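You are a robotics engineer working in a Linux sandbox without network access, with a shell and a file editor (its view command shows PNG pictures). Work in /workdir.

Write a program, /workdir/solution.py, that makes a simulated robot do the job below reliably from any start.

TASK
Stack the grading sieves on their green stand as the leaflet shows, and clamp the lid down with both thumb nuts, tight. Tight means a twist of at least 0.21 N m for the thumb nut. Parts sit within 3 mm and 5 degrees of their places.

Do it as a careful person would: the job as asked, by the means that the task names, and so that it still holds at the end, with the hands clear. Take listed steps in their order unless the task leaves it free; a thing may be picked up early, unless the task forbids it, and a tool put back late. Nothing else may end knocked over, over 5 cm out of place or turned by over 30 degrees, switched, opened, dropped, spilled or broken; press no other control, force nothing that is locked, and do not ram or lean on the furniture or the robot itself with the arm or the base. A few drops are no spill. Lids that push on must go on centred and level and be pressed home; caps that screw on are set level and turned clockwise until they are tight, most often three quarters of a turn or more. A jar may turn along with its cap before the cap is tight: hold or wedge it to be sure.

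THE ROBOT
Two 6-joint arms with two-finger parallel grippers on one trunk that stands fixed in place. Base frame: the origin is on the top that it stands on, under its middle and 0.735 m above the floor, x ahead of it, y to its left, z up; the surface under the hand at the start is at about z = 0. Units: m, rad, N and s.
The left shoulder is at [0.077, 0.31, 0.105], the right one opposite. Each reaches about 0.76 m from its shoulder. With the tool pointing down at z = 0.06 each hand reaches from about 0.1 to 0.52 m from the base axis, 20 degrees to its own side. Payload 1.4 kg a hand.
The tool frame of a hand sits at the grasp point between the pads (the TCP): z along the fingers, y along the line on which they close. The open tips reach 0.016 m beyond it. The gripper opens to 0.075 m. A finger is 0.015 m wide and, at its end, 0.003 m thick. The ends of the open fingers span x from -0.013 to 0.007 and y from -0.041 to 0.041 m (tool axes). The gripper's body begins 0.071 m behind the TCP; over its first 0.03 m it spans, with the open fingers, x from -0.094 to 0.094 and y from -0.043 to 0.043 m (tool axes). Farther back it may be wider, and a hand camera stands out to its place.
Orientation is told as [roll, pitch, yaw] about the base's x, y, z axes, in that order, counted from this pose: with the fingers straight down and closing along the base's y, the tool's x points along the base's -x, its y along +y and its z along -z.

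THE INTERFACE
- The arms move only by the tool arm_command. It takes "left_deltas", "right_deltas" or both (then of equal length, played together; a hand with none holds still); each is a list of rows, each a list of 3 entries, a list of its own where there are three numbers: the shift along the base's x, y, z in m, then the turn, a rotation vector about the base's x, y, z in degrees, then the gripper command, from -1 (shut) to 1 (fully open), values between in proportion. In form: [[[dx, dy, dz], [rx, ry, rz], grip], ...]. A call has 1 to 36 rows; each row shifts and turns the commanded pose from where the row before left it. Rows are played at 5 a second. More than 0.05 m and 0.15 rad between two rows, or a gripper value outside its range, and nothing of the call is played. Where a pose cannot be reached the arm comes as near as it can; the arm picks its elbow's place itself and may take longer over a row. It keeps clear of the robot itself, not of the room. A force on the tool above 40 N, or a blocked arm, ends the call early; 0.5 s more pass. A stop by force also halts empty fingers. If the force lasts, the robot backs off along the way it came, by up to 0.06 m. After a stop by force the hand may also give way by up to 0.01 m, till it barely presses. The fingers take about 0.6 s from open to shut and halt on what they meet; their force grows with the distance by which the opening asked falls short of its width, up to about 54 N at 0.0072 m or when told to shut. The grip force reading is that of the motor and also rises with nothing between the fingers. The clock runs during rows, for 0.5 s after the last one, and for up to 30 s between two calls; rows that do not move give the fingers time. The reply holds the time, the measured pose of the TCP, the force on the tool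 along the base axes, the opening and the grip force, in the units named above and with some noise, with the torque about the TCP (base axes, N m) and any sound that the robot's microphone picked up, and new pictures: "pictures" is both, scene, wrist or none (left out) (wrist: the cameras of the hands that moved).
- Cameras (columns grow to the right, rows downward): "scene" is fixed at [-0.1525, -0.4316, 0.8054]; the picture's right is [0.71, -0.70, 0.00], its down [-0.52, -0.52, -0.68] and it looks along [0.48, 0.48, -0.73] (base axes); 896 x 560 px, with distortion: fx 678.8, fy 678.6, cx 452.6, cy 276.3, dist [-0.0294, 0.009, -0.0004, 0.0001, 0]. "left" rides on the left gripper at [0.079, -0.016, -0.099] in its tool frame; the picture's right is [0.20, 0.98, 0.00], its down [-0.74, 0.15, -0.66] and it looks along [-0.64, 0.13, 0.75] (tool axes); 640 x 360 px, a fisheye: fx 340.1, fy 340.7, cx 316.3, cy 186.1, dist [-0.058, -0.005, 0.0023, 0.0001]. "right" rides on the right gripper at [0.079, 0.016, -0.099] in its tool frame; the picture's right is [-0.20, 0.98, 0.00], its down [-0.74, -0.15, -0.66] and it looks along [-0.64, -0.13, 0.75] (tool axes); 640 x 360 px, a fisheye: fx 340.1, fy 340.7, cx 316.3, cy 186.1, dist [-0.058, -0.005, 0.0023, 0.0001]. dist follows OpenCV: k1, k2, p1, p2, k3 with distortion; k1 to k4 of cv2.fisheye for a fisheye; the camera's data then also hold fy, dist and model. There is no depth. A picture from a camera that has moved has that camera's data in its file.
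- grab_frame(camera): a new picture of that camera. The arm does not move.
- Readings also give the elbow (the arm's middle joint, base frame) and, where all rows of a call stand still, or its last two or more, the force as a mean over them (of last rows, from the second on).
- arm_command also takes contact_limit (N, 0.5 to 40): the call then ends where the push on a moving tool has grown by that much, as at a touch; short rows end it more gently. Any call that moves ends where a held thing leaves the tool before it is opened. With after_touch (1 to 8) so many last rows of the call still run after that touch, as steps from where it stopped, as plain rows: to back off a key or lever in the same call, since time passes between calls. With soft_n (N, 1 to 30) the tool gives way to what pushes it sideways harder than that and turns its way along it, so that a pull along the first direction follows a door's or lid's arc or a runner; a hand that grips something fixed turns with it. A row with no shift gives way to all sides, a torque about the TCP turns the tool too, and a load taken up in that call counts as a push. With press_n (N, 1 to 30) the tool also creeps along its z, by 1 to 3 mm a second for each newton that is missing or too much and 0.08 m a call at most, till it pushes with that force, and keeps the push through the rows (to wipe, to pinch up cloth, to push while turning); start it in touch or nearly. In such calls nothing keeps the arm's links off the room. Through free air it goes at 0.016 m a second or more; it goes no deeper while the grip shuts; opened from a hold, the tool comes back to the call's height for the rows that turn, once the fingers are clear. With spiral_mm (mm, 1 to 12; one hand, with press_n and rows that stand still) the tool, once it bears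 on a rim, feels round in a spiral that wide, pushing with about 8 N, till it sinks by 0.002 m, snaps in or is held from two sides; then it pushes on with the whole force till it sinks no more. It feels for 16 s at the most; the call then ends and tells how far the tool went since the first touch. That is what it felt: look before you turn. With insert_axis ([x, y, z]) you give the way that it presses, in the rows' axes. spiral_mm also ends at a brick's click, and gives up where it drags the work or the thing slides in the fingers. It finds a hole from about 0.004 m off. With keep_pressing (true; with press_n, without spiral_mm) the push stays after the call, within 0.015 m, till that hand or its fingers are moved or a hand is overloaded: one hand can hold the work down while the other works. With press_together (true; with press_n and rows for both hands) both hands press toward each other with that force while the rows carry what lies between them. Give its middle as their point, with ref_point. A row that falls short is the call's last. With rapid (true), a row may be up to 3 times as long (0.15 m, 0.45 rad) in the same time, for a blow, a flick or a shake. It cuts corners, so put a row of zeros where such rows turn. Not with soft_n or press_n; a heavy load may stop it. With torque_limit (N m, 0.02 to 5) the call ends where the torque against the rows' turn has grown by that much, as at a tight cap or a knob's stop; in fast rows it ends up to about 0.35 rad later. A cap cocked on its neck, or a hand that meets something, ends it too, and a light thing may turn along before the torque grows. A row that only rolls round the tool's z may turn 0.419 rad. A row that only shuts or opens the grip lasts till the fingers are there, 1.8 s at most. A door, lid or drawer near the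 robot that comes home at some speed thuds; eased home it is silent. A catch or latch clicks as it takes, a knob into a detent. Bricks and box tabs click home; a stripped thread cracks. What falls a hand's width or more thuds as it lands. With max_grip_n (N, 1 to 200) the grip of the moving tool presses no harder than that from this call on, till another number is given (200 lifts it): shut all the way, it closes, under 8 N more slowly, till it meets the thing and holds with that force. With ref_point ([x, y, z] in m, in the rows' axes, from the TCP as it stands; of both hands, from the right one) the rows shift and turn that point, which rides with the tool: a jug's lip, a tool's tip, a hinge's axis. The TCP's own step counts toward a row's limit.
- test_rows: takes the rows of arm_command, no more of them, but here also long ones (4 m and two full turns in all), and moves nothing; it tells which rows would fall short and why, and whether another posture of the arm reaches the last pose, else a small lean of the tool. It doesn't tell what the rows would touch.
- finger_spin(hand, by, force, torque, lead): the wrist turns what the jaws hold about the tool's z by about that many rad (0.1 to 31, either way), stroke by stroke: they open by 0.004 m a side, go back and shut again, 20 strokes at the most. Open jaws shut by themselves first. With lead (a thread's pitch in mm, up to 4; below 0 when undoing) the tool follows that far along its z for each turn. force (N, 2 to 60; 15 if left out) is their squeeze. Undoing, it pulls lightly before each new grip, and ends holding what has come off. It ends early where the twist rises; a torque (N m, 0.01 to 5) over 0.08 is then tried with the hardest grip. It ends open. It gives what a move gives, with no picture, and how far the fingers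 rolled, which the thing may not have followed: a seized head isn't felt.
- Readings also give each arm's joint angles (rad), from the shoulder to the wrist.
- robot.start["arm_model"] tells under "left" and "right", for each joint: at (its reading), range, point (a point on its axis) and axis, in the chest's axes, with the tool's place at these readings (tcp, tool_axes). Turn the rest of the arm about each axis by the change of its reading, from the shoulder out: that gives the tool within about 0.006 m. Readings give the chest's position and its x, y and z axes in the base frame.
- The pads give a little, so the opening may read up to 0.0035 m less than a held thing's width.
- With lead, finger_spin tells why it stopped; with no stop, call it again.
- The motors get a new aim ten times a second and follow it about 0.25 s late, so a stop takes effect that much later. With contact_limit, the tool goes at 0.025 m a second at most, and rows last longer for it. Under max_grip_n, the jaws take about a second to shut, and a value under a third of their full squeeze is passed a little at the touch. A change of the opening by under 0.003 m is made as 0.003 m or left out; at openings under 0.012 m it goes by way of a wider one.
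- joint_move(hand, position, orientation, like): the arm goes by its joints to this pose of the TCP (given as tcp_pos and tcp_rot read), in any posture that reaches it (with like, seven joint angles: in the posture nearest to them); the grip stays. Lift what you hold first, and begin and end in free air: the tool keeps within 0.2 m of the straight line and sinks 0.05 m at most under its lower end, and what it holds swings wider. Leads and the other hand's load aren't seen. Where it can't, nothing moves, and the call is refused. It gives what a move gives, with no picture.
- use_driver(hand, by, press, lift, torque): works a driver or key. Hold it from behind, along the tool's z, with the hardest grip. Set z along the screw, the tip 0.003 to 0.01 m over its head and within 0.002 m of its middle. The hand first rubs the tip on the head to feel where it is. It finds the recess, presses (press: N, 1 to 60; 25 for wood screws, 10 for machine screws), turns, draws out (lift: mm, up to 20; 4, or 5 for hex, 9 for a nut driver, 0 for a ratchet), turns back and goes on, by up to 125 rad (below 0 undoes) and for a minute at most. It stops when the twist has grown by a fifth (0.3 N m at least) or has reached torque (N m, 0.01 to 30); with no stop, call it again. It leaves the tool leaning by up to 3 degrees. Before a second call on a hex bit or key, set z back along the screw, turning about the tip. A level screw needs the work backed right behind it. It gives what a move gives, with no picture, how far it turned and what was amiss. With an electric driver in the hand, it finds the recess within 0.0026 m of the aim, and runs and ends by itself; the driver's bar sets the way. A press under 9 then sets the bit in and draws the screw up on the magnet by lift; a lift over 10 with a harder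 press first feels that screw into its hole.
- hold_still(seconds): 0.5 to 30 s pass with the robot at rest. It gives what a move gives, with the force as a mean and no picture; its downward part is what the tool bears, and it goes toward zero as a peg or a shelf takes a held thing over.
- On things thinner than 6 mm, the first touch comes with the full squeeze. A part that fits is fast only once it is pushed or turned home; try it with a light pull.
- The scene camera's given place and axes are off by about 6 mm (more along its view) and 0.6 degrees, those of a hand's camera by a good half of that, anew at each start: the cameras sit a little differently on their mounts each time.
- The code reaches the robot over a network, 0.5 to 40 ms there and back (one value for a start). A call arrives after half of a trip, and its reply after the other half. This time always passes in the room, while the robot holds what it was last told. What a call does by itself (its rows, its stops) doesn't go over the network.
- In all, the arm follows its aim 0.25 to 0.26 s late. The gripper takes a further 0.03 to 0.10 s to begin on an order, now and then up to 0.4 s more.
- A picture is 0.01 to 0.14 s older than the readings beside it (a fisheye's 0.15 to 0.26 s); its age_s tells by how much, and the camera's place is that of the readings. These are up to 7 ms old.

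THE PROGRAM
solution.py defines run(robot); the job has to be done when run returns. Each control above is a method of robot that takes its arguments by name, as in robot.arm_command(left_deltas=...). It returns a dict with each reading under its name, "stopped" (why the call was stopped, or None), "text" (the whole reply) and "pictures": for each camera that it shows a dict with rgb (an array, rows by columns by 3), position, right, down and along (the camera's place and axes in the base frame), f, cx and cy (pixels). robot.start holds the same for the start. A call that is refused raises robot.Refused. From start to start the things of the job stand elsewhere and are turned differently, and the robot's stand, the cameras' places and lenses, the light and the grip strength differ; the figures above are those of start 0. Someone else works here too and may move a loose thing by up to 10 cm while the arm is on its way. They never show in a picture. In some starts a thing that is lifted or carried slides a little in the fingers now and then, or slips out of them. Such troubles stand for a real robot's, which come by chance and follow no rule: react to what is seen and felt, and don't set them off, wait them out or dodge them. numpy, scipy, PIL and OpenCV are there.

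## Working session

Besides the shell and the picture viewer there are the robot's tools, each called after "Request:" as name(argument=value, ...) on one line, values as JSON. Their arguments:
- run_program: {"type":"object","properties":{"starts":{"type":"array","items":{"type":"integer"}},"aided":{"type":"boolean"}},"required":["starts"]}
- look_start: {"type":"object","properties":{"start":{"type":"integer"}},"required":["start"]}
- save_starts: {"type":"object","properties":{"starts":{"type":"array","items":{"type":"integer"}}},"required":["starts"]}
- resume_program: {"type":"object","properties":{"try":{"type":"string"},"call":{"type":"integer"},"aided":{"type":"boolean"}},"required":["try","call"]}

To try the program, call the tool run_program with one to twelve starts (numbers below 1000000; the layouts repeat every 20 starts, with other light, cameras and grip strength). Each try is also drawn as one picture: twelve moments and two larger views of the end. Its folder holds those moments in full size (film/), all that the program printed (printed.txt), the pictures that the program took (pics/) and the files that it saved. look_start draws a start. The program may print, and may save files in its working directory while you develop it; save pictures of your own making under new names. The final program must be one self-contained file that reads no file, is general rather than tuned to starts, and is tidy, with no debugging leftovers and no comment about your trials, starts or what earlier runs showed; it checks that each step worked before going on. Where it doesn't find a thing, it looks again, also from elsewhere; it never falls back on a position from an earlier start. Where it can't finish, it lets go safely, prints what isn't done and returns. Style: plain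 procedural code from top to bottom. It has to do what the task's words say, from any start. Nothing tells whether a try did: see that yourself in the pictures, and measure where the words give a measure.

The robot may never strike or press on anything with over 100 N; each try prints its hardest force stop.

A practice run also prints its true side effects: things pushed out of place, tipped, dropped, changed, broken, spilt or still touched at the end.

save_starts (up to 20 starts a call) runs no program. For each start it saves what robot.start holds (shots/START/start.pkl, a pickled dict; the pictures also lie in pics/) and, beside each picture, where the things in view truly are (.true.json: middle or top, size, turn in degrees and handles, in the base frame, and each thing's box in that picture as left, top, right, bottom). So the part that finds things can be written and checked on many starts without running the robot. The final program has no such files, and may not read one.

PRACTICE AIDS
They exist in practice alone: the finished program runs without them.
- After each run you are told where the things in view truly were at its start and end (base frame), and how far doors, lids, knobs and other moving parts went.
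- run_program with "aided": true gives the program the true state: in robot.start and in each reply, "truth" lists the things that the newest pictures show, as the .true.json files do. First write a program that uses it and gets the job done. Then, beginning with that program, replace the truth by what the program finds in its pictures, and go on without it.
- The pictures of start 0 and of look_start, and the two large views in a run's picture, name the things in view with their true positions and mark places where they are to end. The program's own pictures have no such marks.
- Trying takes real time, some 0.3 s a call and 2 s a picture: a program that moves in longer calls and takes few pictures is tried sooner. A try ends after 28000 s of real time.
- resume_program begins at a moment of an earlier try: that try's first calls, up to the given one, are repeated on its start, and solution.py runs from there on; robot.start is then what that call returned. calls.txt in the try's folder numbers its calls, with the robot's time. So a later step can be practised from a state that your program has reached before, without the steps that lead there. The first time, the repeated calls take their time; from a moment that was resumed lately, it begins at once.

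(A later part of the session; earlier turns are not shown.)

```bash
cd /workdir/dev && wc -l p*.py && cat p4_survey.py
```

```text
   232 p1_head.py
   389 p2_old.py
   434 p2_vision.py
   280 p3_motion.py
   276 p4_survey.py
    80 p5_old.py
   186 p5_plan.py
   511 p6_task.py
  2388 total


# ---------------------------------------------------------------- finding things in a picture
# A view is a picture whose camera pose is known: {"cam", "eye", "mask"}.

CELL = 0.002
TABLE = np.dstack(np.mgrid[0.0:0.8:CELL, -0.7:0.8:CELL])
BAND_COLOURS = {"pan": (-0.15, 0.05), "fine": (-1.0, 0.4), "medium": (0.7, -0.08), "coarse": (0.6, -0.65)}


def from_above(view, z):
    """The picture's features as a map of the level at height z, and where that map is valid."""
    pixels = project(view["cam"], view["eye"], np.dstack([TABLE, np.full(TABLE.shape[:2], z)]))
    return sample(view["cam"]["features"], pixels), sample(view["mask"], pixels, 1) == 0


def around(reach):
    """Offsets of the cells of a map filter, as complex numbers."""
    steps = np.arange(-int(reach / CELL), int(reach / CELL) + 1) * CELL
    return steps[:, None] + 1j * steps[None, :]


def mean_over(image, shape):
    return cv2.filter2D(image.astype(np.float32), -1, (shape / np.abs(shape).sum()).astype(np.float32))


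def best_cells(score, least, count, apart):
    cells = np.argwhere((score > least) & (score == maximum_filter(score, int(2 * apart / CELL))))
    return sorted(map(tuple, cells), key=lambda cell: -score[cell])[:count]


def fixture_at(xy, yaw):
    stand = np.array([xy[0], xy[1], 0.0]), rz(yaw)
    return {"stand": stand, "board": shifted(stand, -STAND_AHEAD * stand[1][:, 0])}


def find_fixture(cam):
    """Finds the board with the green stand in a scene picture, and with it the camera's exact pose."""
    view = {"cam": cam, "eye": cam["pose"], "mask": lens_mask(cam)}
    features, valid = from_above(view, PLATE_TOP - 0.004)
    wooden = np.where(valid, features @ OFF_GREEN, 0)
    scores, yaws = [], np.radians(np.arange(-80, 91, 10))
    for yaw in yaws:
        local = around(0.14) * np.exp(-1j * yaw)
        beyond = np.array([s * part - half for part, half in zip((local.real, local.imag), PLATE_HALF) for s in (1, -1)])
        margins = [mean_over(wooden, (np.abs(side - 0.016) < 0.01) & (side == beyond.max(0))) for side in beyond]
        scores.append(np.sort(margins, 0)[:2].mean(0) - mean_over(wooden, beyond.max(0) < -0.004))
    cov, fits = np.diag([0.005 ** 2] * 3 + [0.008 ** 2] * 3 + [0.008 ** 2] * 2 + [0.06 ** 2]), []

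    def model(x):
        eye, poses = nudged(cam["pose"], x), fixture_at(x[6:8], x[8])
        edges = {**stand_edges(eye[0], poses["stand"]), "board": board_edges(eye[0], poses["board"])}
        return eye, edges, solids_of("stand", poses["stand"])

    for cell in best_cells(np.max(scores, 0), 0.1, 3, 0.06):
        mean = np.r_[np.zeros(6), TABLE[cell], yaws[np.argmax([score[cell] for score in scores])]]
        fits += [fit_edges(cam, model, mean, cov, view["mask"], spread=cov * scale) for scale in (1, 2)]
    fit = max(fits, key=lambda fit: agreement(fit, fit["seen"])[0], default=None)
    if not fit or agreement(fit, ["plate", "seat"])[1] < 0.55 or agreement(fit, ["board"])[1] < 0.3:
        return False
    world.update(fixture_at(fit["x"][6:8], fit["x"][8]))
    state["scene"] = nudged(cam["pose"], fit["x"])
    return True


def scene_view(picture):
    cam = camera(picture)
    return {"cam": cam, "eye": state["scene"], "mask": lens_mask(cam)}


def fit_thing(view, name, pose, spreads):
    """Fits one thing to a view. Returns how well it agrees (0 to 1), the points in view, and its pose."""
    loose, others = np.flatnonzero(spreads), all_solids(but=name)

    def pose_at(x):
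        return nudged_thing(name, pose, np.eye(6)[:, loose] @ x)

    def model(x):
        return view["eye"], edges_of(view["eye"][0], name, pose_at(x)), solids_of(name, pose_at(x)) + others

    fit = fit_edges(view["cam"], model, np.zeros(len(loose)), np.diag(np.square(spreads)[loose]), view["mask"])
    return fit["quality"], fit["seen"][name][0], pose_at(fit["x"])


def find_leaflet(view):
    """Notes the likeliest place of the leaflet, which stands behind the board. Returns whether it is clearly seen."""
    poses = [shifted(world["board"], world["board"][1] @ [BOARD_HALF[0] + 0.03, y, 0]) for y in np.arange(-0.33, 0.34, 0.03)]
    fits = [fit_thing(view, "leaflet", pose, [0.012, 0.015, 0, 0, 0, 0.03]) for pose in poses]
    quality, _, world["leaflet"] = max(fits, key=lambda fit: fit[0] * fit[1])
    return quality > 0.45


def ground_at(p):
    """The height of the surface under a point."""
    if box_gap(at_height(p, 0)[None], world["stand"], PLATE_HALF, 1)[0] < 0:
        return PLATE_TOP
    return BOARD_TOP * (box_gap(at_height(p, 0)[None], world["board"], BOARD_HALF, 1)[0] < 0)


def vacant(p, radius):
    """Whether a thing of this radius could lie here beside those that are known."""
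    beside = [np.linalg.norm((middle_of(pose) - p)[:2]) - (NUT_RADIUS + 0.004 if name in NUTS else RIM_RADIUS)
              for name, pose in world["things"].items() if name not in world["rods"].values()]
    return min(beside + [leaflet_gap(at_height(p, 0.005)[None])[0]]) > radius - 0.01


def wood_colour(view):
    on_board = np.c_[chance.uniform(-1, 1, (600, 2)) * BOARD_HALF, np.full(600, BOARD_TOP)]
    pixels = project(view["cam"], view["eye"], world["board"][0] + on_board @ world["board"][1].T)
    found = sample(view["cam"]["features"], pixels)[sample(view["mask"], pixels, 1) == 0]
    wooden = found[(found[:, 0] > 0.2) & (found[:, 1] > -0.4)]
    return np.median(wooden, 0) if len(wooden) > 20 else np.array([0.45, -0.15, 4.6])


def band_name(view, pose):
    """Which of the round parts this is, by the colour of its side; None if the view does not show that clearly."""
    arc = in_sight(view["eye"][0], pose, RIM_RADIUS)[0][0], 0.9
    heights = np.linspace(BAND_LOW + 0.003, BAND_HIGH - 0.003, 5)
    band = np.array([ring_edge(pose, z, RIM_RADIUS, 21, ANY, arc) for z in heights])
    pixels = project(view["cam"], view["eye"], band[..., :3])
    facing = (unit(view["eye"][0] - band[..., :3]) * band[..., 6:9]).sum(2) > 0.2
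    visible = (facing & (sample(view["mask"], pixels, 1) == 0)).all(0)
    if visible.sum() < 8 or np.linalg.norm(pixels[0] - pixels[-1], axis=1).mean() < 3.5:
        return None
    colours = (sample(view["cam"]["features"], pixels)[:, visible] - wood_colour(view))[..., :2].reshape(-1, 1, 2)
    nearest = np.linalg.norm(colours - [BAND_COLOURS[name] for name in ORDER], axis=2).argmin(1)
    votes = np.bincount(nearest, minlength=len(ORDER)) / len(colours)
    if votes[0] > 0.85:
        return "pan"
    return ORDER[1 + votes[1:].argmax()] if votes[1:].max() > 0.45 else None


def ring_places(view, height, radius):
    """Where a ring of this radius lies at this height above the board, the likeliest place first."""
    features, valid = from_above(view, BOARD_TOP + height)
    slope = np.gradient(features, axis=0) + 1j * np.gradient(features, axis=1)
    grain = (slope ** 2).sum(2)
    grain *= cv2.erode(valid.astype(np.uint8), np.ones((3, 3))) / (np.abs(grain) + 0.04 ** 2)
    offsets = around(radius + 0.01)
    ring = np.exp(-0.5 * ((np.abs(offsets) - radius) / 0.002) ** 2) * unit(offsets[..., None])[..., 0] ** 2
    score = (mean_over(grain.real, ring.real) + mean_over(grain.imag, ring.imag)) * 2 / np.pi
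    places = [TABLE[cell] for cell in best_cells(score, 0.15, 10, 0.02)]
    return [at_height(p, ground_at(p)) for p in places]


def register(name, pose, quality, points):
    """Notes a find, unless a surer one has its name or its place."""
    trust = quality * np.sqrt(points)
    rivals = [other for other, at in world["things"].items()
              if other == name or (other not in NUTS and np.linalg.norm((at[0] - pose[0]) * [1, 1, 3]) < 1.6 * RIM_RADIUS)]
    if all(other not in world["stack"] and state["trust"][other] < trust for other in rivals):
        for other in rivals:
            del world["things"][other]
        world["things"][name], state["trust"][name] = pose, trust


def find_sieves(view):
    for p in ring_places(view, SIEVE_HEIGHT - 0.001, RIM_RADIUS - 0.001):
        pose = fit_thing(view, "round part", (p, np.eye(3)), [0.003, 0.003, 0, 0, 0, 0])[2]
        name = band_name(view, pose)
        if name and name not in world["stack"]:
            quality, points, pose = fit_thing(view, name, pose, [0.002, 0.002, 0, 0, 0, 0])
            if quality > 0.3: note("sieve", name, quality, points, pose)
            if quality > (0.6 if name == "pan" else 0.5) and points > 50:
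                register(name, pose, quality, points)


def find_lid(view):
    places = sorted(ring_places(view, LID_DISC, DISC_RADIUS), key=lambda p: not vacant(p, RIM_RADIUS))[:3]
    fits = [fit_thing(view, "lid", (p, rz(yaw)), [0.003, 0.003, 0, 0, 0, 0.15])
            for p in places for yaw in np.arange(0, 3.1, 0.35)]
    quality, points, pose = max((fit for fit in fits if fit[1] > 40), key=lambda fit: fit[0], default=(0, 0, None))
    note("lid", "lid", quality, points, pose)
    if quality > 0.62:
        register("lid", pose, quality, points)


def find_fallen(view, name):
    """Looks for a lost part that is propped up on some edge, lies on the stack or, the lid, tipped on the rods' ends."""
    seat, top = next_seat(), LID_DISC if name == "lid" else SIEVE_HEIGHT
    heights = {BOARD_TOP + 0.01, SEAT_TOP, seat[0][2] + 0.006}
    places = [at_height(p, z) for z in heights for p in ring_places(view, z + top - BOARD_TOP, RIM_RADIUS)[:2]]
    places += [seat[0] + UP * 0.004, state["hints"][name] + UP * (BOARD_TOP + 0.01)]
    if name == "lid":
        poses = [(p, rz(yaw)) for p in places for yaw in np.arange(9) * np.pi / 9]
        for about_bar, across in product((-0.4, 0, 0.4), (-0.18, 0, 0.18)):
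            R = seat[1] @ rot([about_bar, across, 0])
            poses.append((at_height(seat[0], ROD_TOP - ROD_OFFSET * abs(across)) - R[:, 2] * BAR_LOW, R))
    else:
        poses = [(p, rz(k * np.pi / 3) @ ry(0.2 * (k > 0))) for p in places for k in range(7)]
    for spread in (1, 0.5):
        spreads = np.array([0.006, 0.006, 0.004, 0.1, 0.1, 0.15 * (name == "lid")]) * spread
        fits = sorted((fit_thing(view, name, pose, spreads) for pose in poses), key=lambda fit: -fit[0] ** 2 * fit[1])
        fits = [fit for fit in fits if name == "lid" or band_name(view, fit[2]) in (name, None)]
        poses = [fit[2] for fit in fits[:4]]
    for quality, points, pose in fits[:1]:
        note("fallen", name, quality, points, pose)
        if quality > 0.62 and points > (170 if name == "lid" else 80):
            register(name, pose, quality, points)


def middle_of(nut):
    return nut[0] + nut[1][:, 2] * NUT_MIDDLE


def resting_nut(middle, R, ground):
    """The pose of a nut with these axes that touches the ground and has the middle of its head over that point."""
    rims = (0, HUB_RADIUS), (HUB_HEIGHT, NUT_RADIUS), (NUT_HEIGHT, NUT_RADIUS)
    lowest = min(height * R[2, 2] - radius * np.hypot(R[0, 2], R[1, 2]) for height, radius in rims)
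    return at_height(middle - R[:, 2] * NUT_MIDDLE, ground - lowest), R


def bore_darkness(view, nut):
    """How much darker than the face around it the picture is where this nut has its bore, from 0 to 1."""
    face = face_in_sight(view["eye"][0], nut)
    rings = [ring_edge(nut, face, radius, 16, ANY)[:, :3] for radius in (0.002, 0.0063)]
    inner, outer = (np.median(sample(view["cam"]["features"], project(view["cam"], view["eye"], P))[:, 2]) for P in rings)
    return np.clip((outer - inner) / 0.6, 0, 1)


def fit_nut(view, name, point, guesses=()):
    """Fits a nut seen toward that point in all ways that it can lie: on its hub or head, tipped over, or on its rim."""
    axes = [np.eye(3), rx(np.pi)] + [rz(k * np.pi / 5) @ ry(tilt) for tilt in (0.88, np.pi / 2) for k in range(10)]
    eye, fits = view["eye"][0], [fit_thing(view, name, pose, [0.0005] * 3 + [0.02, 0.02, 0]) for pose in guesses]

    def merit(fit):
        return (fit[0] + 0.15 * bore_darkness(view, fit[2]) + 0.04 * (tilt_of(fit[2][1]) < 15)) * np.sqrt(fit[1])

    for tried, spread in ((axes[::3], 0.006), (axes, 0.003)):
        for ground in (0, BOARD_TOP, PLATE_TOP):
            middle = eye + (point - eye) * (ground + NUT_MIDDLE - eye[2]) / (point[2] - eye[2])
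            if any(ground_at(middle + 0.01 * rz(a)[0]) == ground for a in np.arange(4) * np.pi / 2):
                poses = [resting_nut(middle, R, ground) for R in tried]
                fits += [fit_thing(view, name, pose, [spread, spread, 0.001, 0.12, 0.12, 0]) for pose in poses]
        fit = max(fits, key=merit, default=(0, 0, (point, np.eye(3))))
        if fit[0] < 0.3:
            break
        point = middle_of(fit[2])
    return fit


def find_nuts(view):
    """Nuts are small spots that are yellower than all around them."""
    features, valid = from_above(view, 0.02)
    features = features - wood_colour(view)
    yellow = np.clip(features[..., 0] + features[..., 1] - np.abs(features[..., 1]), -0.05, 0.6) * valid
    offsets = np.abs(around(0.05))
    score = mean_over(yellow, offsets < 0.012) - 2 * np.maximum(mean_over(yellow, np.abs(offsets - 0.04) < 0.01), 0)
    eye, spots = view["eye"][0], [at_height(TABLE[cell], 0.02) for cell in best_cells(score, 0.12, 40, 0.018)]
    spots = [p for p in spots if not hidden(eye, p[None], all_solids())[0] and vacant(p, NUT_RADIUS)][:5]

    def off_hint(name, point):
        return np.inf if name in world["things"] else np.linalg.norm(state["hints"].get(name, UP) - point)

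    for point in sorted(spots, key=lambda p: min(off_hint(name, p) for name in NUTS) > 0.05):
        name = min(NUTS, key=lambda name: off_hint(name, point))
        known = [middle_of(world["things"][nut]) for nut in NUTS if nut in world["things"]]
        in_line = any(np.linalg.norm(np.cross(p - eye, unit(point - eye))) < NUT_RADIUS for p in known)
        if name not in world["things"] and not in_line:
            quality, points, pose = fit_nut(view, name, point)
            note("nut", round(tilt_of(pose[1])), quality, points, pose)
            if quality > 0.55 and points > 20 and vacant(middle_of(pose), NUT_RADIUS):
                world["things"][name] = pose


def survey(view):
    """Adds the things that the view shows to those that are known. Nuts wait till the yellow sieve is told from them."""
    if any(name not in world["things"] for name in ORDER):
        find_sieves(view)
    if "lid" not in world["things"]:
        find_lid(view)
    for name in PARTS:
        if view["cam"]["fisheye"] and name in state["hints"] and name not in world["things"]:
            find_fallen(view, name)
    if "medium" in world["things"] and any(name not in world["things"] for name in NUTS):
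        find_nuts(view)
```

```bash
cd /workdir/dev && cat p1_head.py && cat xdrop.py && cat b.sh final.py
```

```text
"""Stacks the herb grader (pan, fine, medium, coarse sieve, lid) and clamps it with both thumb nuts.

The motors' readings are some degrees and millimetres off the hands' true poses. Every wrist picture is therefore
fitted with a model of the work place, and what that reveals is used to correct the next moves.
Units are m, rad, N and s unless a name or text says degrees. A pose is a pair (position, rotation matrix).
"""
from itertools import groupby, product

import cv2
import numpy as np
from scipy.linalg import block_diag
from scipy.ndimage import gaussian_filter1d, maximum_filter, maximum_filter1d
from scipy.spatial.transform import Rotation

UP = np.array([0.0, 0.0, 1.0])
DOWN_POSE = np.diag([-1.0, 1.0, -1.0])
SIDE = {"left": 1.0, "right": -1.0}
Q_LOW = np.array([-2.58, -1.536, 0.45, -1.536, -1.536, -2.059])
Q_HIGH = np.array([2.58, 2.059, 3.054, 1.536, 1.536, 2.059])

# Sizes of the parts; heights are above the table.
BOARD_HALF, BOARD_TOP, STAND_AHEAD = (0.15, 0.3995), 0.009, 0.04
PLATE_HALF, PLATE_LOW, PLATE_TOP, PLATE_ROUND = (0.0612, 0.0888), 0.012, 0.0262, 0.002
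SEAT_INNER, SEAT_OUTER, SEAT_FLOOR, SEAT_TOP = 0.0474, 0.0539, 0.027, 0.033
ROD_OFFSET, ROD_RADIUS, THREAD_RADIUS, ROD_TOP = 0.0701, 0.0038, 0.0038, 0.1935
RIM_RADIUS, WALL_RADIUS, MOUTH_RADIUS, SIEVE_HEIGHT, SIEVE_PITCH = 0.0504, 0.049, 0.0471, 0.042, 0.034
SHOULDER, BAND_LOW, BAND_HIGH, BEAD_LOW, BEAD = 0.0077, 0.014, 0.0365, 0.0408, 0.0018
LID_DISC, BAR_LOW, BAR_TOP, KNOB_TOP, KNOB_ROUND = 0.0106, 0.0107, 0.0167, 0.0404, 0.002
DISC_RADIUS, BAR_HALF, HOLE_RADIUS, KNOB_RADIUS = 0.0503, (0.0828, 0.0106), 0.0049, 0.0127
NUT_RADIUS, NUT_HEIGHT, HUB_RADIUS, HUB_HEIGHT, BORE_RADIUS = 0.0144, 0.0177, 0.0081, 0.0067, 0.0039
LEAFLET_HALF, LEAFLET_TOP, LEAFLET_LEAN = 0.211, 0.265, 0.15
WALLS = 0.38, 0.6  # from the board's middle to the wall behind it and to the one on its left
ORDER = ("pan", "fine", "medium", "coarse")
PARTS, ROUND_PARTS = ORDER + ("lid",), ORDER + ("round part",)
NUTS = ("first nut", "second nut")
FIRM_TWIST, FULL_TWIST = 0.34, 0.6  # N m; well above the 0.21 asked for, since the joints' friction blurs the reading
THREAD_START, PITCH, NUT_MIDDLE = 0.187, 0.00125, (HUB_HEIGHT + NUT_HEIGHT) / 2

state = {}
world = {}
chance = np.random.default_rng(0)


class Mishap(Exception):
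    """Something that went wrong in a step."""


# ---------------------------------------------------------------- geometry and the arm

def unit(v):
    return v / (np.linalg.norm(v, axis=-1, keepdims=True) + 1e-12)


def rot(v):
    return cv2.Rodrigues(np.asarray(v, float).reshape(3, 1))[0]


def rotvec(R):
    return Rotation.from_matrix(R).as_rotvec()


def rx(a):
    c, s = np.cos(a), np.sin(a)
    return np.array([[1, 0, 0], [0, c, -s], [0, s, c]])


def ry(a):
    c, s = np.cos(a), np.sin(a)
    return np.array([[c, 0, s], [0, 1, 0], [-s, 0, c]])


def rz(a):
    c, s = np.cos(a), np.sin(a)
    return np.array([[c, -s, 0], [s, c, 0], [0, 0, 1]])


def at_height(p, z):
    return np.array([p[0], p[1], z])


def compose(a, b):
    return a[0] + a[1] @ b[0], a[1] @ b[1]


def invert(a):
    return -a[1].T @ a[0], a[1].T


def shifted(pose, v):
    return pose[0] + v, pose[1]


def nudged(pose, x):
    """The pose shifted by x[:3] and turned about its own origin by x[3:6]."""
    return pose[0] + x[:3], rot(x[3:6]) @ pose[1]


def difference(a, b):
    """The nudge that takes pose b to pose a."""
    return np.r_[a[0] - b[0], rotvec(a[1] @ b[1].T)]


def tilt_of(R):
    """Degrees between a part's axis and the vertical."""
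    return np.degrees(np.arccos(np.clip(R[2, 2], -1, 1)))


def yaw_of(R):
    return np.degrees(np.arctan2(R[1, 0], R[0, 0]))


def turn_onto(a, b):
    """The shortest rotation from one direction to another."""
    return rot(unit(np.cross(a, b)) * np.arccos(np.clip(a @ b, -1, 1)))


def tool_rot(yaw, lean=0.0, roll=0.0):
    """Tool axes for degrees of yaw, of lean about the closing line (fingertips ahead) and of roll to the side."""
    return rz(np.radians(yaw)) @ ry(-np.radians(lean)) @ rx(np.radians(roll)) @ DOWN_POSE


def other_hand(hand):
    return "right" if hand == "left" else "left"


def arm_foot(hand):
    return np.array([0.06, 0.3 * SIDE[hand], 0.0])


def bearing(hand, p):
    """Degrees at which the point lies as seen from the arm's foot."""
    d = p[:2] - arm_foot(hand)[:2]
    return np.degrees(np.arctan2(d[1], d[0]))


def arm_chain(hand, q):
    """A point on each joint's axis, the axes, and the tool's pose."""
    R = rz(q[0])
    across = R[:, 1]
    shoulder = arm_foot(hand) + R @ [0.02, 0, 0.105]
    R = R @ ry(q[1])
    elbow = shoulder + R @ [0, 0, 0.264]
    R = R @ ry(q[2] - np.pi / 2)
    bend = elbow + R @ [0.245, 0, 0.06]
    R = R @ ry(q[3] - np.pi / 2)
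    wrist = bend + R @ [0, 0, -0.074]
    R2 = R @ rx(q[4]) @ rz(q[5])
    points = np.array([arm_foot(hand), shoulder, elbow, bend, wrist, wrist])
    axes = np.array([UP, across, across, across, R[:, 0], R2[:, 2]])
    return points, axes, (wrist + R2 @ [-0.044, 0, -0.1663], R2 @ DOWN_POSE)


def tool_pose(hand, q):
    return arm_chain(hand, q)[2]


def joints_for(hand, pose):
    """Joint angles for the pose; they may lie outside the joints' ranges."""
    p, R = pose
    wrist = p - R @ [0.044, 0, 0.1663] - arm_foot(hand)
    q0 = np.arctan2(wrist[1], wrist[0])
    M = rz(-q0) @ R @ DOWN_POSE
    pitch = np.arctan2(M[0, 2], M[2, 2])
    r = np.hypot(wrist[0], wrist[1]) + 0.074 * np.sin(pitch) - 0.02
    h = wrist[2] + 0.074 * np.cos(pitch) - 0.105
    upper, fore = 0.264, np.hypot(0.245, 0.06)
    c = (r * r + h * h - upper ** 2 - fore ** 2) / (2 * upper * fore)
    bend = np.arccos(np.clip(c, -1, 1))
    q1 = np.arctan2(r, h) - np.arctan2(fore * np.sin(bend), upper + fore * np.cos(bend))
    q2 = bend + np.arctan2(0.06, 0.245) - 2 * max(c - 1, 0)
    return np.array([q0, q1, q2, pitch + np.pi - q1 - q2, -np.arcsin(np.clip(M[1, 2], -1, 1)),
                     np.arctan2(M[1, 0], M[1, 1])])


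def read_pose(hand):
    a = state["reading"][hand + "_tcp_rot"]
    return np.array(state["reading"][hand + "_tcp_pos"], float), rz(a[2]) @ ry(a[1]) @ rx(a[0]) @ DOWN_POSE


def opening(hand):
    return max(state["reading"][hand + "_opening"], 0.0)


# ---------------------------------------------------------------- how far a hand is off its readings

def error_basis(hand, pose):
    """Joint angles, and how errors in the joints, the tool and the base would show at this read pose."""
    q = joints_for(hand, pose)
    points, axes, _ = arm_chain(hand, np.clip(q, Q_LOW, Q_HIGH))
    joints = np.vstack([np.cross(axes, pose[0] - points).T, axes.T])
    tool = np.kron(np.diag([0.004, 0.05]), pose[1])
    base = np.diag([0.008, 0.008, 0.003, 0.008, 0.008, 0.012])
    return q, joints, np.hstack([joints * 0.012, tool, base]), state["looks"]


def error_kernel(a, b):
    dq = a[0] - b[0]
    K = a[2] @ b[2].T + (a[1] * (0.012 ** 2 * np.exp(-0.5 * (dq / 0.7) ** 2))) @ b[1].T
    local = np.exp(-0.5 * (dq @ dq) / 0.4 ** 2) + 0.4 * np.exp(-abs(a[3] - b[3]) / 3.0)
    return K + np.diag([0.0012 ** 2] * 3 + [0.004 ** 2] * 3) * local


def note_error(hand, basis, L, y):
    """Adds what a picture told of the hand's error e, in the form y = L e + noise of size one."""
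    seen = state["errors"][hand] = state["errors"][hand][-23:] + [(basis, L, y)]
    K = np.block([[La @ error_kernel(a, b) @ Lb.T for b, Lb, _ in seen] for a, La, _ in seen])
    inverse = np.linalg.inv(K + np.eye(len(K)))
    state["solved"][hand] = inverse, inverse @ np.concatenate([s[2] for s in seen])
    state["offset"][hand] = compose(invert(true_pose(hand)), read_pose(hand))


def hand_error(hand, pose):
    """Mean and covariance of the nudge from this read pose to the true one (a Gaussian process)."""
    a = error_basis(hand, pose)
    if not state["errors"][hand]:
        return np.zeros(6), error_kernel(a, a)
    inverse, weights = state["solved"][hand]
    k = np.hstack([error_kernel(a, b) @ L.T for b, L, _ in state["errors"][hand]])
    return k @ weights, error_kernel(a, a) - k @ inverse @ k.T


def true_pose(hand):
    pose = read_pose(hand)
    return nudged(pose, hand_error(hand, pose)[0])


def as_read(hand, pose):
    """What the motors read when the tool truly has this pose."""
    guess = pose
    for _ in range(2):
        guess = nudged(pose, -hand_error(hand, guess)[0])
    return guess
_insert = insert
DROPS = {}
def insert(hand, target, axes, entry):
    name = state['held'][hand][0]
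    rng = DROPS.setdefault('rng', np.random.default_rng(int(abs(world['stand'][0][0]) * 1e6)))
    if name not in DROPS: DROPS[name] = 1 if name in NUTS else int(rng.random() < 0.5)
    if DROPS[name]:
        DROPS[name] -= 1
        off = world['stand'][1] @ [-rng.uniform(0, 0.05) * (rng.random() < 0.7), rng.normal() * 0.002, 0]
        h = entry + rng.uniform(0.004, 0.034 - entry)
        if name in NUTS: off, h = np.array([-rng.uniform(0.02, 0.07), rng.uniform(-0.01, 0.03), 0]), 0.03
        pose = shifted(tool_for(hand, target, axes, h), off)
        slide(hand, pose); play(hand, [0.05 if name == 'lid' else 0.04 if name in NUTS else 0.02], rest=8)
        print('! drop', name, np.round(off * 1e3), round(h * 1e3)); tell(name.split()[-1])
        raise Mishap(f'the {name} was let fall')
    return _insert(hand, target, axes, entry)
def tighten(k): return 0
def run_down(k, room): pass
#!/bin/bash
cd /workdir/dev; ./mk.sh p1_head.py p2_vision.py p3_motion.py p4_survey.py p5_plan.py p6_task.py dbg.py "$@"
import re, ast, collections
src = ''.join(open(f'/workdir/dev/{f}.py').read() for f in 'p1_head p2_vision p3_motion p4_survey p5_plan p6_task'.split())
src = ''.join(l for l in src.splitlines(True) if not re.match(r'\s*(if quality > 0.3: )?note\(', l))
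for old, new in [('def look(hand, free=None, picture=None):', 'def look(hand, free=None):'),
                 ('camera(picture or still_picture(hand))', 'camera(still_picture(hand))'),
                 (', model=model)', ')')]:
    assert src.count(old) == 1, old
    src = src.replace(old, new)
open('/workdir/solution.py', 'w').write(src)
tree = ast.parse(src)
loads = collections.Counter(n.id for n in ast.walk(tree) if isinstance(n, ast.Name) and isinstance(n.ctx, ast.Load))
top = []
for n in tree.body:
    if isinstance(n, (ast.FunctionDef, ast.ClassDef)): top.append(n.name)
    elif isinstance(n, ast.Assign): top += [m.id for t in n.targets for m in ast.walk(t) if isinstance(m, ast.Name)]
    elif isinstance(n, (ast.Import, ast.ImportFrom)): top += [(a.asname or a.name) for a in n.names]
print('unused top:', [t for t in top if not loads[t]], 'twice:', [t for t, c in collections.Counter(top).items() if c > 1])
import builtins
known = set(top) | set(dir(builtins))
for f in tree.body:
    if isinstance(f, ast.FunctionDef):
        st = {n.id for n in ast.walk(f) if isinstance(n, ast.Name) and isinstance(n.ctx, ast.Store)} | {n.arg for n in ast.walk(f) if isinstance(n, ast.arg)} | {n.name for n in ast.walk(f) if isinstance(n, (ast.FunctionDef, ast.ExceptHandler)) and n is not f and n.name}
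        ld = {n.id for n in ast.walk(f) if isinstance(n, ast.Name) and isinstance(n.ctx, ast.Load)}
        if st - ld - {'_'}: print('unused in', f.name, st - ld - {'_'})
        if ld - st - known: print('undefined in', f.name, ld - st - known)
        if st & set(top): print('shadows in', f.name, st & set(top))
print(len(src.splitlines()), 'lines, longest', max(map(len, src.splitlines())), 'over 130:', sum(len(l) > 130 for l in src.splitlines()))
```

```bash
cd /workdir/dev && cat p6_task.py
```

```text
# ---------------------------------------------------------------- looking for things

def scene_picture():
    return call("grab_frame", camera="scene")["pictures"]["scene"]


def look_at(point, distance):
    """Brings a wrist camera to a view of the point. Returns the hand and the view, or None if there is no such view."""
    plan = plan_view(point, distance)
    if plan["rating"] < 0:
        return None
    park(other_hand(plan["hand"]))
    travel(plan["hand"], plan["pose"], 0.075)
    return {**look(plan["hand"]), "hand": plan["hand"]}


def learn_the_place(start):
    """Finds the stand, the leaflet and what else the first picture shows, and parks the arms."""
    for hand in SIDE:
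        state["mount"][hand] = find_mount(hand, camera(start["pictures"][hand]))
        rise(hand)
    picture = start["pictures"]["scene"]
    for turn in (0.0, 0.6, -0.6, None):
        if (find_fixture(camera(picture)) and find_leaflet(scene_view(picture))) or turn is None:
            break
        for hand in SIDE:
            aside = parking_joints(hand) + [turn * SIDE[hand], 0, 0, 0, 0, 0]
            play(hand, joint_path(hand, [joints_for(hand, state["aim"][hand]), aside]))
        picture = scene_picture()
    if "stand" not in world:
        raise Mishap("the stand is not to be seen")
    survey(scene_view(picture))


def find(name):
    """Looks for a thing, from one place after another, until its pose is known."""
    if name in world["things"]:
        return
    survey(scene_view(scene_picture()))
    board = world["board"]
    hint = state["hints"].get(name, board[0])
    points = [board[0] + board[1] @ [x, y, 0] for x, y in product((-0.08, 0.13), (-0.4, -0.2, 0.0, 0.2, 0.4))]
    points += [board[0] + board[1] @ [x, y, 0] for x, y in ((0, -0.6), (0, 0.55), (-0.2, -0.1), (0.3, 0.35), (0.3, -0.45))]
    likely = [hint] if name in state["hints"] else [board[0] + board[1] @ [-0.02, y, 0] for y in (-0.29, 0.29)]
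    points = [at_height(p, 0.02) for p in likely + sorted(points, key=lambda p: np.linalg.norm(p - hint))]
    if name in PARTS and name in state["hints"]:
        points.insert(int(np.linalg.norm(hint - world["stand"][0]) > 0.1), next_seat()[0] + UP * 0.03)
    for point in points:
        if name in world["things"]:
            return
        view = look_at(point, 0.3 if point[2] < 0.03 else 0.22)
        if view:
            survey(view)
    if name not in world["things"]:
        state["trust"] = dict.fromkeys(state["trust"], 0)
        state["mishaps"] += 3  # a whole search in vain is not worth repeating as often as a grip
        for nut in set(NUTS) - set(world["rods"].values()):
            world["things"].pop(nut, None)
        raise Mishap(f"the {name} is nowhere to be seen")


def forget(name, where):
    state["hints"][name] = at_height(where, 0)
    world["things"].pop(name, None)


def locate(hand, name, shift):
    """Takes a new look at a lying thing that is about that far from where it was believed to be."""
    old = world["things"][name]
    level = old[0][2] < 0.012 and tilt_of(old[1]) < 5 and abs(box_gap(old[0][None], world["board"], BOARD_HALF, 1)[0]) > 0.02
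    level &= name in NUTS or name not in state["hints"]
    height, tilt = (0.0007, 0.02) if level else (0.003, 0.1)
    view = look(hand, {name: [shift, shift, height, tilt, tilt, 12 * shift * (name == "lid")]})
    pose = view["poses"][name]
    mistaken = name in ORDER and band_name(view, pose) not in (name, None)
    if name in NUTS and shift > 0.004:
        mistaken = fit_nut(view, name, middle_of(pose), [pose])[2][1][:, 2] @ pose[1][:, 2] < 0.9
    if mistaken or not view["located"] or agreement(view, [name])[1] < 0.55:
        forget(name, old[0])
        survey(view)
        raise Mishap(f"the {name} is not where it was")
    world["things"][name] = pose
    return pose


def study_nut(name):
    """Finds out from close by how a nut lies."""
    middle = middle_of(world["things"][name])
    view = look_at(middle, 0.19)
    if view:
        for nut in NUTS:
            if nut in world["things"] and np.linalg.norm(middle_of(world["things"][nut]) - middle) < 0.05:
                forget(nut, middle)
        find_nuts(view)
        if name not in world["things"] or np.linalg.norm(middle_of(world["things"][name]) - middle) > 0.05:
            raise Mishap(f"the {name} is not where it was")


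# ---------------------------------------------------------------- taking, carrying and placing

def gripping(hand, name):
    return WIDTH[name][0] <= opening(hand) <= WIDTH[name][1]


def held_pose(hand):
    return compose(true_pose(hand), state["held"][hand][1])


def check_hold(hand):
    """Makes sure that the hand still holds its load, and sees how that sits in the fingers."""
    name = state["held"][hand][0]
    for shift, turn in ((0.002, 0.04), (0.007, 0.2)) if gripping(hand, name) else ():
        view = look(hand, {name: [shift] * 3 + [turn, turn, turn * (name == "lid")]})
        if agreement(view, [name])[1] > 0.55:
            state["held"][hand] = name, compose(invert(view["tool"]), view["poses"][name])
            return
    raise Mishap(f"the {name} has slipped")


def check_depth(hand):
    """A part that has slid down to the fingertips is not brought over the stack, but laid down and taken anew."""
    name, held = state["held"][hand]
    if invert(held)[0][2] > (KNOB_TOP if name == "lid" else SIEVE_HEIGHT) + 0.008:
        raise Mishap(f"the {name} hangs by its edge")


def leaning_like(tool, planned):
    """The tool's pose, turned about its closing line back to the lean for which the room was checked."""
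    closing = tool[1][:, 1]
    return tool[0], rot(closing * (difference(planned, tool)[3:] @ closing)) @ tool[1]


def pick(name, plan):
    hand, grip = plan["hand"], plan["grip"]
    planned = compose(world["things"][name], grip)
    park(other_hand(hand))
    travel(hand, shifted(planned, UP * 0.06), OPEN[name])
    above = shifted(leaning_like(compose(locate(hand, name, 0.006), grip), planned), UP * 0.025)
    slide(hand, above)
    settle(hand, above, 0.0015)
    tool = leaning_like(compose(locate(hand, name, 0.002), grip), planned)
    slide(hand, tool, 0.008)
    if settle(hand, tool) > 0.003:
        forget(name, tool[0])
        slide(hand, shifted(tool, UP * 0.012))
        slide(hand, shifted(tool, UP * 0.06))
        raise Mishap(f"the hand met something on its way to the {name}")
    play(hand, [0])
    if not gripping(hand, name):
        forget(name, tool[0])
        raise Mishap(f"the fingers missed the {name}")
    state["held"][hand] = name, compose(invert(true_pose(hand)), world["things"].pop(name))
    slide(hand, shifted(tool, UP * 0.06))
    check_hold(hand)


def tool_for(hand, target, axes, height=0.0):
    """The tool's pose, with about these axes, that holds the load so high above the target."""
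    name, held = state["held"][hand]
    R = turn_onto(axes @ held[1][:, 2], target[1][:, 2]) @ axes
    if name == "lid":
        R = rz(np.radians((yaw_of(target[1]) - yaw_of(R @ held[1]) + 90) % 180 - 90)) @ R
    return target[0] + UP * height - R @ held[0], R


def steer(hand, target, axes, drop, gain):
    """Lowers the aim by that much and corrects the load's place over the target. Returns its height and its miss."""
    p, R = state["aim"][hand]
    miss = at_height(target[0] - held_pose(hand)[0], 0)
    turn = difference(tool_for(hand, target, axes), true_pose(hand))[3:]
    play(hand, [(p + gain * miss - UP * drop, rot(0.5 * gain * turn) @ R)], rest=1)
    offset = held_pose(hand)[0] - target[0]
    return offset[2], np.hypot(offset[0], offset[1])


def sag_of(hand):
    """How far the hand hangs below its aim."""
    return state["aim"][hand][0][2] - read_pose(hand)[0][2]


def lower(hand, target, axes, entry):
    """Lowers the load until it presses on something; it is free till `entry` above the target. Returns the free sag."""
    height, miss = held_pose(hand)[0][2] - target[0][2], 1
    for _ in range(12):
        if height < entry + 0.003 and miss < 0.0005:
            break
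        height, miss = steer(hand, target, axes, np.clip(height - entry - 0.0018, 0, 0.003), 0.7)
    sag = sag_of(hand)
    for _ in range(int(height / 0.003) + 7):
        part_way_in = 0.002 < steer(hand, target, axes, 0.003, 0.3)[0] < entry - 0.001
        if sag - sag_of(hand) > (0.009 if part_way_in else 0.0055):
            break
    return sag


def rim_height(name):
    """How deep a round part or the lid sinks into what is under it."""
    return SEAT_TOP - SEAT_FLOOR if name == "pan" else SIEVE_HEIGHT - SIEVE_PITCH


def seated(name, pose, target):
    miss = pose[0] - target[0]
    highest = 0.0022 if name in NUTS else rim_height(name) - 0.0025 - RIM_RADIUS * np.radians(tilt_of(pose[1]))
    return np.hypot(miss[0], miss[1]) < 0.0065 and -0.005 < miss[2] < highest and tilt_of(pose[1]) < 4


def insert(hand, target, axes, entry):
    """Lowers the load into its place, whose rim is `entry` higher. Returns the free sag.

    The camera tells distances less well than directions. Where the load stays on the rim, the height that it seems
    to have shows how far that estimate is off, and the next try is shifted accordingly.
    """
    name, offsets, slants = state["held"][hand][0], list(product(np.arange(-5, 6) * 0.0011, (0, 0.0011, -0.0011))), []
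    for _ in range(9):
        expected = np.clip(0.8 * np.median(slants), -0.0045, 0.0045) if slants else 0
        offsets.sort(key=lambda offset: np.hypot(offset[0] - expected, 1.9 * offset[1]))
        slide(hand, tool_for(hand, target, axes, entry + 0.012), 0.008)
        settle(hand, tool_for(hand, target, axes, entry + 0.012), 0.0015, 2)
        check_hold(hand)
        sight = target[0] + entry * UP - compose(tool_for(hand, target, axes, entry), state["mount"][hand])[0]
        ahead = unit(at_height(sight, 0))
        note("offset", np.round(np.array(offsets[0]) * 1e3, 1), round(expected * 1e3, 1))
        sag = lower(hand, shifted(target, np.array([ahead, np.cross(UP, ahead)]).T @ offsets.pop(0)), axes, entry)
        check_hold(hand)
        if seated(name, held_pose(hand), target):
            return sag
        slants.append((held_pose(hand)[0][2] - target[0][2] - entry) * (sight @ ahead) / sight[2])
    raise Mishap(f"the {name} does not go into its place")


def let_go(hand, gap, sag):
    """Takes the push off and opens the fingers."""
    name, pose = state["held"][hand][0], held_pose(hand)
    play(hand, [shifted(state["aim"][hand], UP * (sag - sag_of(hand))), None, gap])
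    state["held"][hand], world["things"][name] = None, pose


def withdraw(hand, height=0.04):
    """Lifts the hand out of where it is, if the arm can."""
    goal = shifted(true_pose(hand), UP * height)
    if goal[0][2] < 0.3 and arm_room(hand, as_read(hand, goal)) > -0.1:
        slide(hand, goal)


def put_down(hand, pose=None):
    """Lays the load on a free spot of the board."""
    name, held = state["held"][hand]
    pose = pose or plan_put_down(hand, name, invert(held), free_spots(name)[:20]).get("pose")
    if not pose:
        raise Mishap(f"there is no room to put the {name} down")
    axes = pose[1] @ held[1].T
    travel(hand, tool_for(hand, pose, axes, 0.06))
    check_hold(hand)
    slide(hand, tool_for(hand, pose, axes, 0.015))
    let_go(hand, OPEN[name], lower(hand, pose, axes, 0.003))
    withdraw(hand, 0.06)


def fetch(name):
    """Takes a thing with a grip in which it can be brought to its place. Returns the plan."""
    for _ in range(5):
        find(name)
        if name in NUTS:
            study_nut(name)
        plan = plan_for(name, world["things"][name])
        note("plan", name, plan)
        if plan["rating"] > FEASIBLE:
            pick(name, plan)
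            return plan
        plan = plan_relay(name, world["things"][name])
        note("relay", name, plan)
        if plan["rating"] < 0:
            forget(name, world["things"][name][0])
            break
        pick(name, plan)
        put_down(plan["hand"], plan["pose"])
    raise Mishap(f"no hand can take the {name} as it lies")


def stack(name):
    """Sets a round part or the lid on the stack."""
    plan, seat = fetch(name), next_seat()
    hand, axes = plan["hand"], plan["axes"]
    check_depth(hand)
    travel(hand, way_in(tool_for(hand, seat, axes))[3 if name == "lid" else 4])
    check_hold(hand)
    check_depth(hand)
    slide(hand, tool_for(hand, seat, axes, 0.034))
    check_hold(hand)
    entry = ROD_TOP - BAR_LOW - seat[0][2] if name == "lid" else rim_height(name)
    let_go(hand, 0.045 if name == "lid" else 0.02, insert(hand, seat, axes, entry))
    withdraw(hand, 0.035)
    pose = locate(hand, name, 0.002)
    if not seated(name, pose, seat):
        raise Mishap(f"the {name} sits askew")
    world["things"][name] = at_height(pose[0], seat[0][2]), turn_onto(pose[1][:, 2], UP) @ pose[1]
    world["stack"].append(name)


# ---------------------------------------------------------------- the nuts

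def start_nut(name):
    """Sets a nut on a free rod and gives it its first turn."""
    plan = fetch(name)
    hand, axes, k = plan["hand"], plan["axes"], plan["rod"]
    target = on_rod(k, THREAD_START)
    travel(hand, tool_for(hand, target, axes, 0.03))
    check_hold(hand)
    sag = insert(hand, target, axes, ROD_TOP - THREAD_START)
    lead = difference(state["aim"][hand], as_read(hand, tool_for(hand, target, axes)))[2]
    turns = np.radians(np.linspace(0, plan["last"] - yaw_of(-axes), 14)[1:])
    play(hand, [shifted(as_read(hand, tool_for(hand, target, rz(turn) @ axes)), UP * lead) for turn in turns])
    let_go(hand, OPEN[name], sag)
    world["things"][name] = target
    nut_height(hand, name)
    world["rods"][k] = name


def nut_height(hand, name):
    """Looks how far down its rod a nut is."""
    old = world["things"][name]
    view = look(hand, {name: [0.001, 0.001, 0.002, 0, 0, 0]})
    pose = view["poses"][name]
    on_thread = np.linalg.norm((pose[0] - old[0])[:2]) < 0.003 and pose[0][2] < THREAD_START + 0.002
    if agreement(view, [name])[1] < 0.42 or not on_thread:
        forget(name, old[0])
        world["rods"] = {k: other for k, other in world["rods"].items() if other != name}
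        raise Mishap(f"the {name} is not on its rod")
    world["things"][name] = at_height(old[0], pose[0][2]), old[1]
    return pose[0][2]


def round_nut(name, yaw):
    return compose(world["things"][name], turning_grip(yaw, NUT_LEAN))


def swing(work, a, b, press=0.0):
    """Rows that turn the tool about a nut's axis from one yaw to another."""
    yaws = a + (b - a) * eased(int(abs(a - b) / 16) + 1)
    return [shifted(as_read(work["hand"], round_nut(work["nut"], yaw)), work["lead"] - UP * press) for yaw in yaws]


def twist(hand):
    return state["reading"][hand + "_wrist_torque"][2]


def reach_nut(k):
    """Brings the open fingers round the nut on rod k, ready for a stroke.

    Returns what the strokes need: hand, nut, first and last yaw, the aim's lead, and the twist read in an empty stroke.
    """
    name = world["rods"][k]
    ranges = {hand: stroke_range(hand, k) for hand in SIDE}
    hand = max(SIDE, key=lambda hand: ranges[hand][0] - ranges[hand][1] + 30 * (hand == "left"))
    first, last, entry = ranges[hand]
    if first - last < 25:
        raise Mishap(f"no hand can turn the {name}")
    work = {"hand": hand, "nut": name, "first": first, "last": last, "lead": np.zeros(3)}
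    work.update(state["sweeps"].get((hand, k), {}))
    park(other_hand(hand))
    if np.linalg.norm(true_pose(hand)[0] - round_nut(name, entry)[0]) > 0.02:
        travel(hand, shifted(round_nut(name, entry), UP * 0.033), OPEN[name])
        nut_height(hand, name)
        slide(hand, shifted(round_nut(name, entry), UP * 0.004), 0.008)
    play(hand, [OPEN[name]] + swing(work, yaw_of(-true_pose(hand)[1]), first, -0.004), rapid=True)
    if "idle" not in work:
        yaws, leads, twists = np.linspace(first, last, 4), [], []
        for before, yaw in zip(np.r_[first, yaws], yaws):
            play(hand, swing(work, before, yaw, -0.003), rest=3, rapid=True)
            twists.append(twist(hand))
            leads.append(state["aim"][hand][0] - read_pose(hand)[0])
            nut_height(hand, name)
        state["sweeps"][hand, k] = {"lead": UP * np.mean(leads, 0), "idle": np.mean(twists[1:])}
        work.update(state["sweeps"][hand, k])
        note("sweep", np.round(np.array(leads) * 1e3, 1).tolist(), twists)
        play(hand, swing(work, last, first), rest=1, rapid=True)
    return work


def run_down(k, room):
    """Spins the nut on rod k down, with a light grip, until it is only that far above the lid's bar."""
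    goal, height, stalls = world["things"]["lid"][0][2] + BAR_TOP + room, world["things"][world["rods"][k]][0][2], 0
    if height < goal + 0.0006:
        return
    work = reach_nut(k)
    hand, name, first, last = work["hand"], work["nut"], work["first"], work["last"]
    per_stroke = PITCH * (first - last) / 360
    while height > goal + per_stroke:
        strokes = min(int((height - goal) / per_stroke), 4)
        for _ in range(strokes):
            forth = swing(work, first, last, 0.006 * (height > THREAD_START - 0.001))
            play(hand, [2 * NUT_RADIUS - 0.003] + forth + [None, OPEN[name] - 0.004] + swing(work, last, first), rapid=True)
        before, height = height, nut_height(hand, name)
        note("run", name, strokes, round(height * 1e3, 2), "lag", np.round((true_pose(hand)[0] - round_nut(name, first)[0]) * 1e3, 1))
        if height > before - 0.3 * strokes * per_stroke:
            stalls += 1
            if height < goal + 0.0015:
                break
            if stalls > 2:
                raise Mishap(f"the {name} does not run down")


def screwed_home(twists):
    """Whether twists, read every few degrees, show a nut that is home: it takes the full twist or the pads slip on it."""
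    return sum(value >= FULL_TWIST for value in twists) >= 2 or sum(value >= FIRM_TWIST for value in twists) >= 12


def tighten(k):
    """Turns the nut on rod k until it is home. Returns the degrees that the hand turned before the nut was firm."""
    work = reach_nut(k)
    hand, name, first, last = work["hand"], work["nut"], work["first"], work["last"]
    slack, twists = 0, [0]
    for _ in range(12):
        play(hand, swing(work, first, first) + [None, 0])
        yaw = first
        while yaw > last + 4 and not screwed_home(twists):
            step = min(5 if max(twists[-2:]) > 0.2 else 12, yaw - last)
            try:
                play(hand, swing(work, yaw, yaw - step), rest=3)
            except Mishap as mishap:
                if max(twists) < FIRM_TWIST or "left the tool" not in str(mishap):
                    raise
                break  # the pads have slipped off a firm nut and take a new grip
            yaw -= step
            slack += step * (max(twists) < FIRM_TWIST)
            twists.append(twist(hand) - work["idle"])
        note("tighten", name, np.round(twists, 2), opening(hand))
        play(hand, [OPEN[name]])
        if screwed_home(twists):
            withdraw(hand, 0.03)
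            print(f"The {name} took a twist of {sorted(twists)[-2]:.2f} N m.")
            return slack
        play(hand, swing(work, yaw, first), rapid=True)
    raise Mishap(f"the {name} does not get tight")


def clamp():
    """Puts both nuts on, runs them down and tightens them in turn till neither gives; one alone would tip the lid."""
    for name, room in zip(NUTS + NUTS[:1], (0.002, 0.0005, 0.0002)):
        if name not in world["rods"].values():
            start_nut(name)
        run_down(next(k for k, other in world["rods"].items() if other == name), room)
    slacks = []
    for k in list(world["rods"]) * 4:
        slacks.append(tighten(k))
        if len(slacks) >= 4 and max(slacks[-2:]) <= 40:
            return
    raise Mishap("the nuts do not stay tight")


# ---------------------------------------------------------------- the job

def recover():
    """Frees the hands after a mishap."""
    for hand in SIDE:
        if state["held"][hand] and not gripping(hand, state["held"][hand][0]):
            forget(state["held"][hand][0], held_pose(hand)[0])
            state["held"][hand] = None
        if not state["held"][hand] and opening(hand) < 0.04:
            play(hand, [opening(hand) + 0.018])
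        if clearance(hand, [true_pose(hand)], opening(hand), state["held"][hand])[0] < 0.012:
            withdraw(hand)
        if state["held"][hand]:
            put_down(hand)


def keep_trying(step, *arguments):
    state["mishaps"] = 0
    while True:
        try:
            if state["mishaps"]:
                recover()
            return step(*arguments)
        except Mishap as mishap:
            state["mishaps"] += 1
            if state["mishaps"] > 24:
                raise
            print(f"Trying again: {mishap}.")


def give_up(mishap):
    """Lays down what the hands hold, takes them away, and tells what is left to do."""
    for step, *arguments in [(recover,)] + [(park, hand) for hand in SIDE]:
        try:
            step(*arguments)
        except Mishap as further:
            print(f"Could not clear the hands: {further}.")
    left = [f"stack the {name}" for name in PARTS if name not in world["stack"]]
    print(f"Stopped because {mishap}. Not done: {', '.join(left + ['clamp the lid with both nuts'])}.")


def run(robot):
    begin(robot)
    try:
        learn_the_place(robot.start)
    except Mishap as mishap:
        print(f"Nothing is done because {mishap}.")
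        return
    try:
        for name in PARTS:
            keep_trying(find, name)
        for name in PARTS:
            keep_trying(stack, name)
        keep_trying(clamp)
        for hand in SIDE:
            keep_trying(park, hand)
        print("The grader is stacked and both nuts are tight.")
    except Mishap as mishap:
        give_up(mishap)
```

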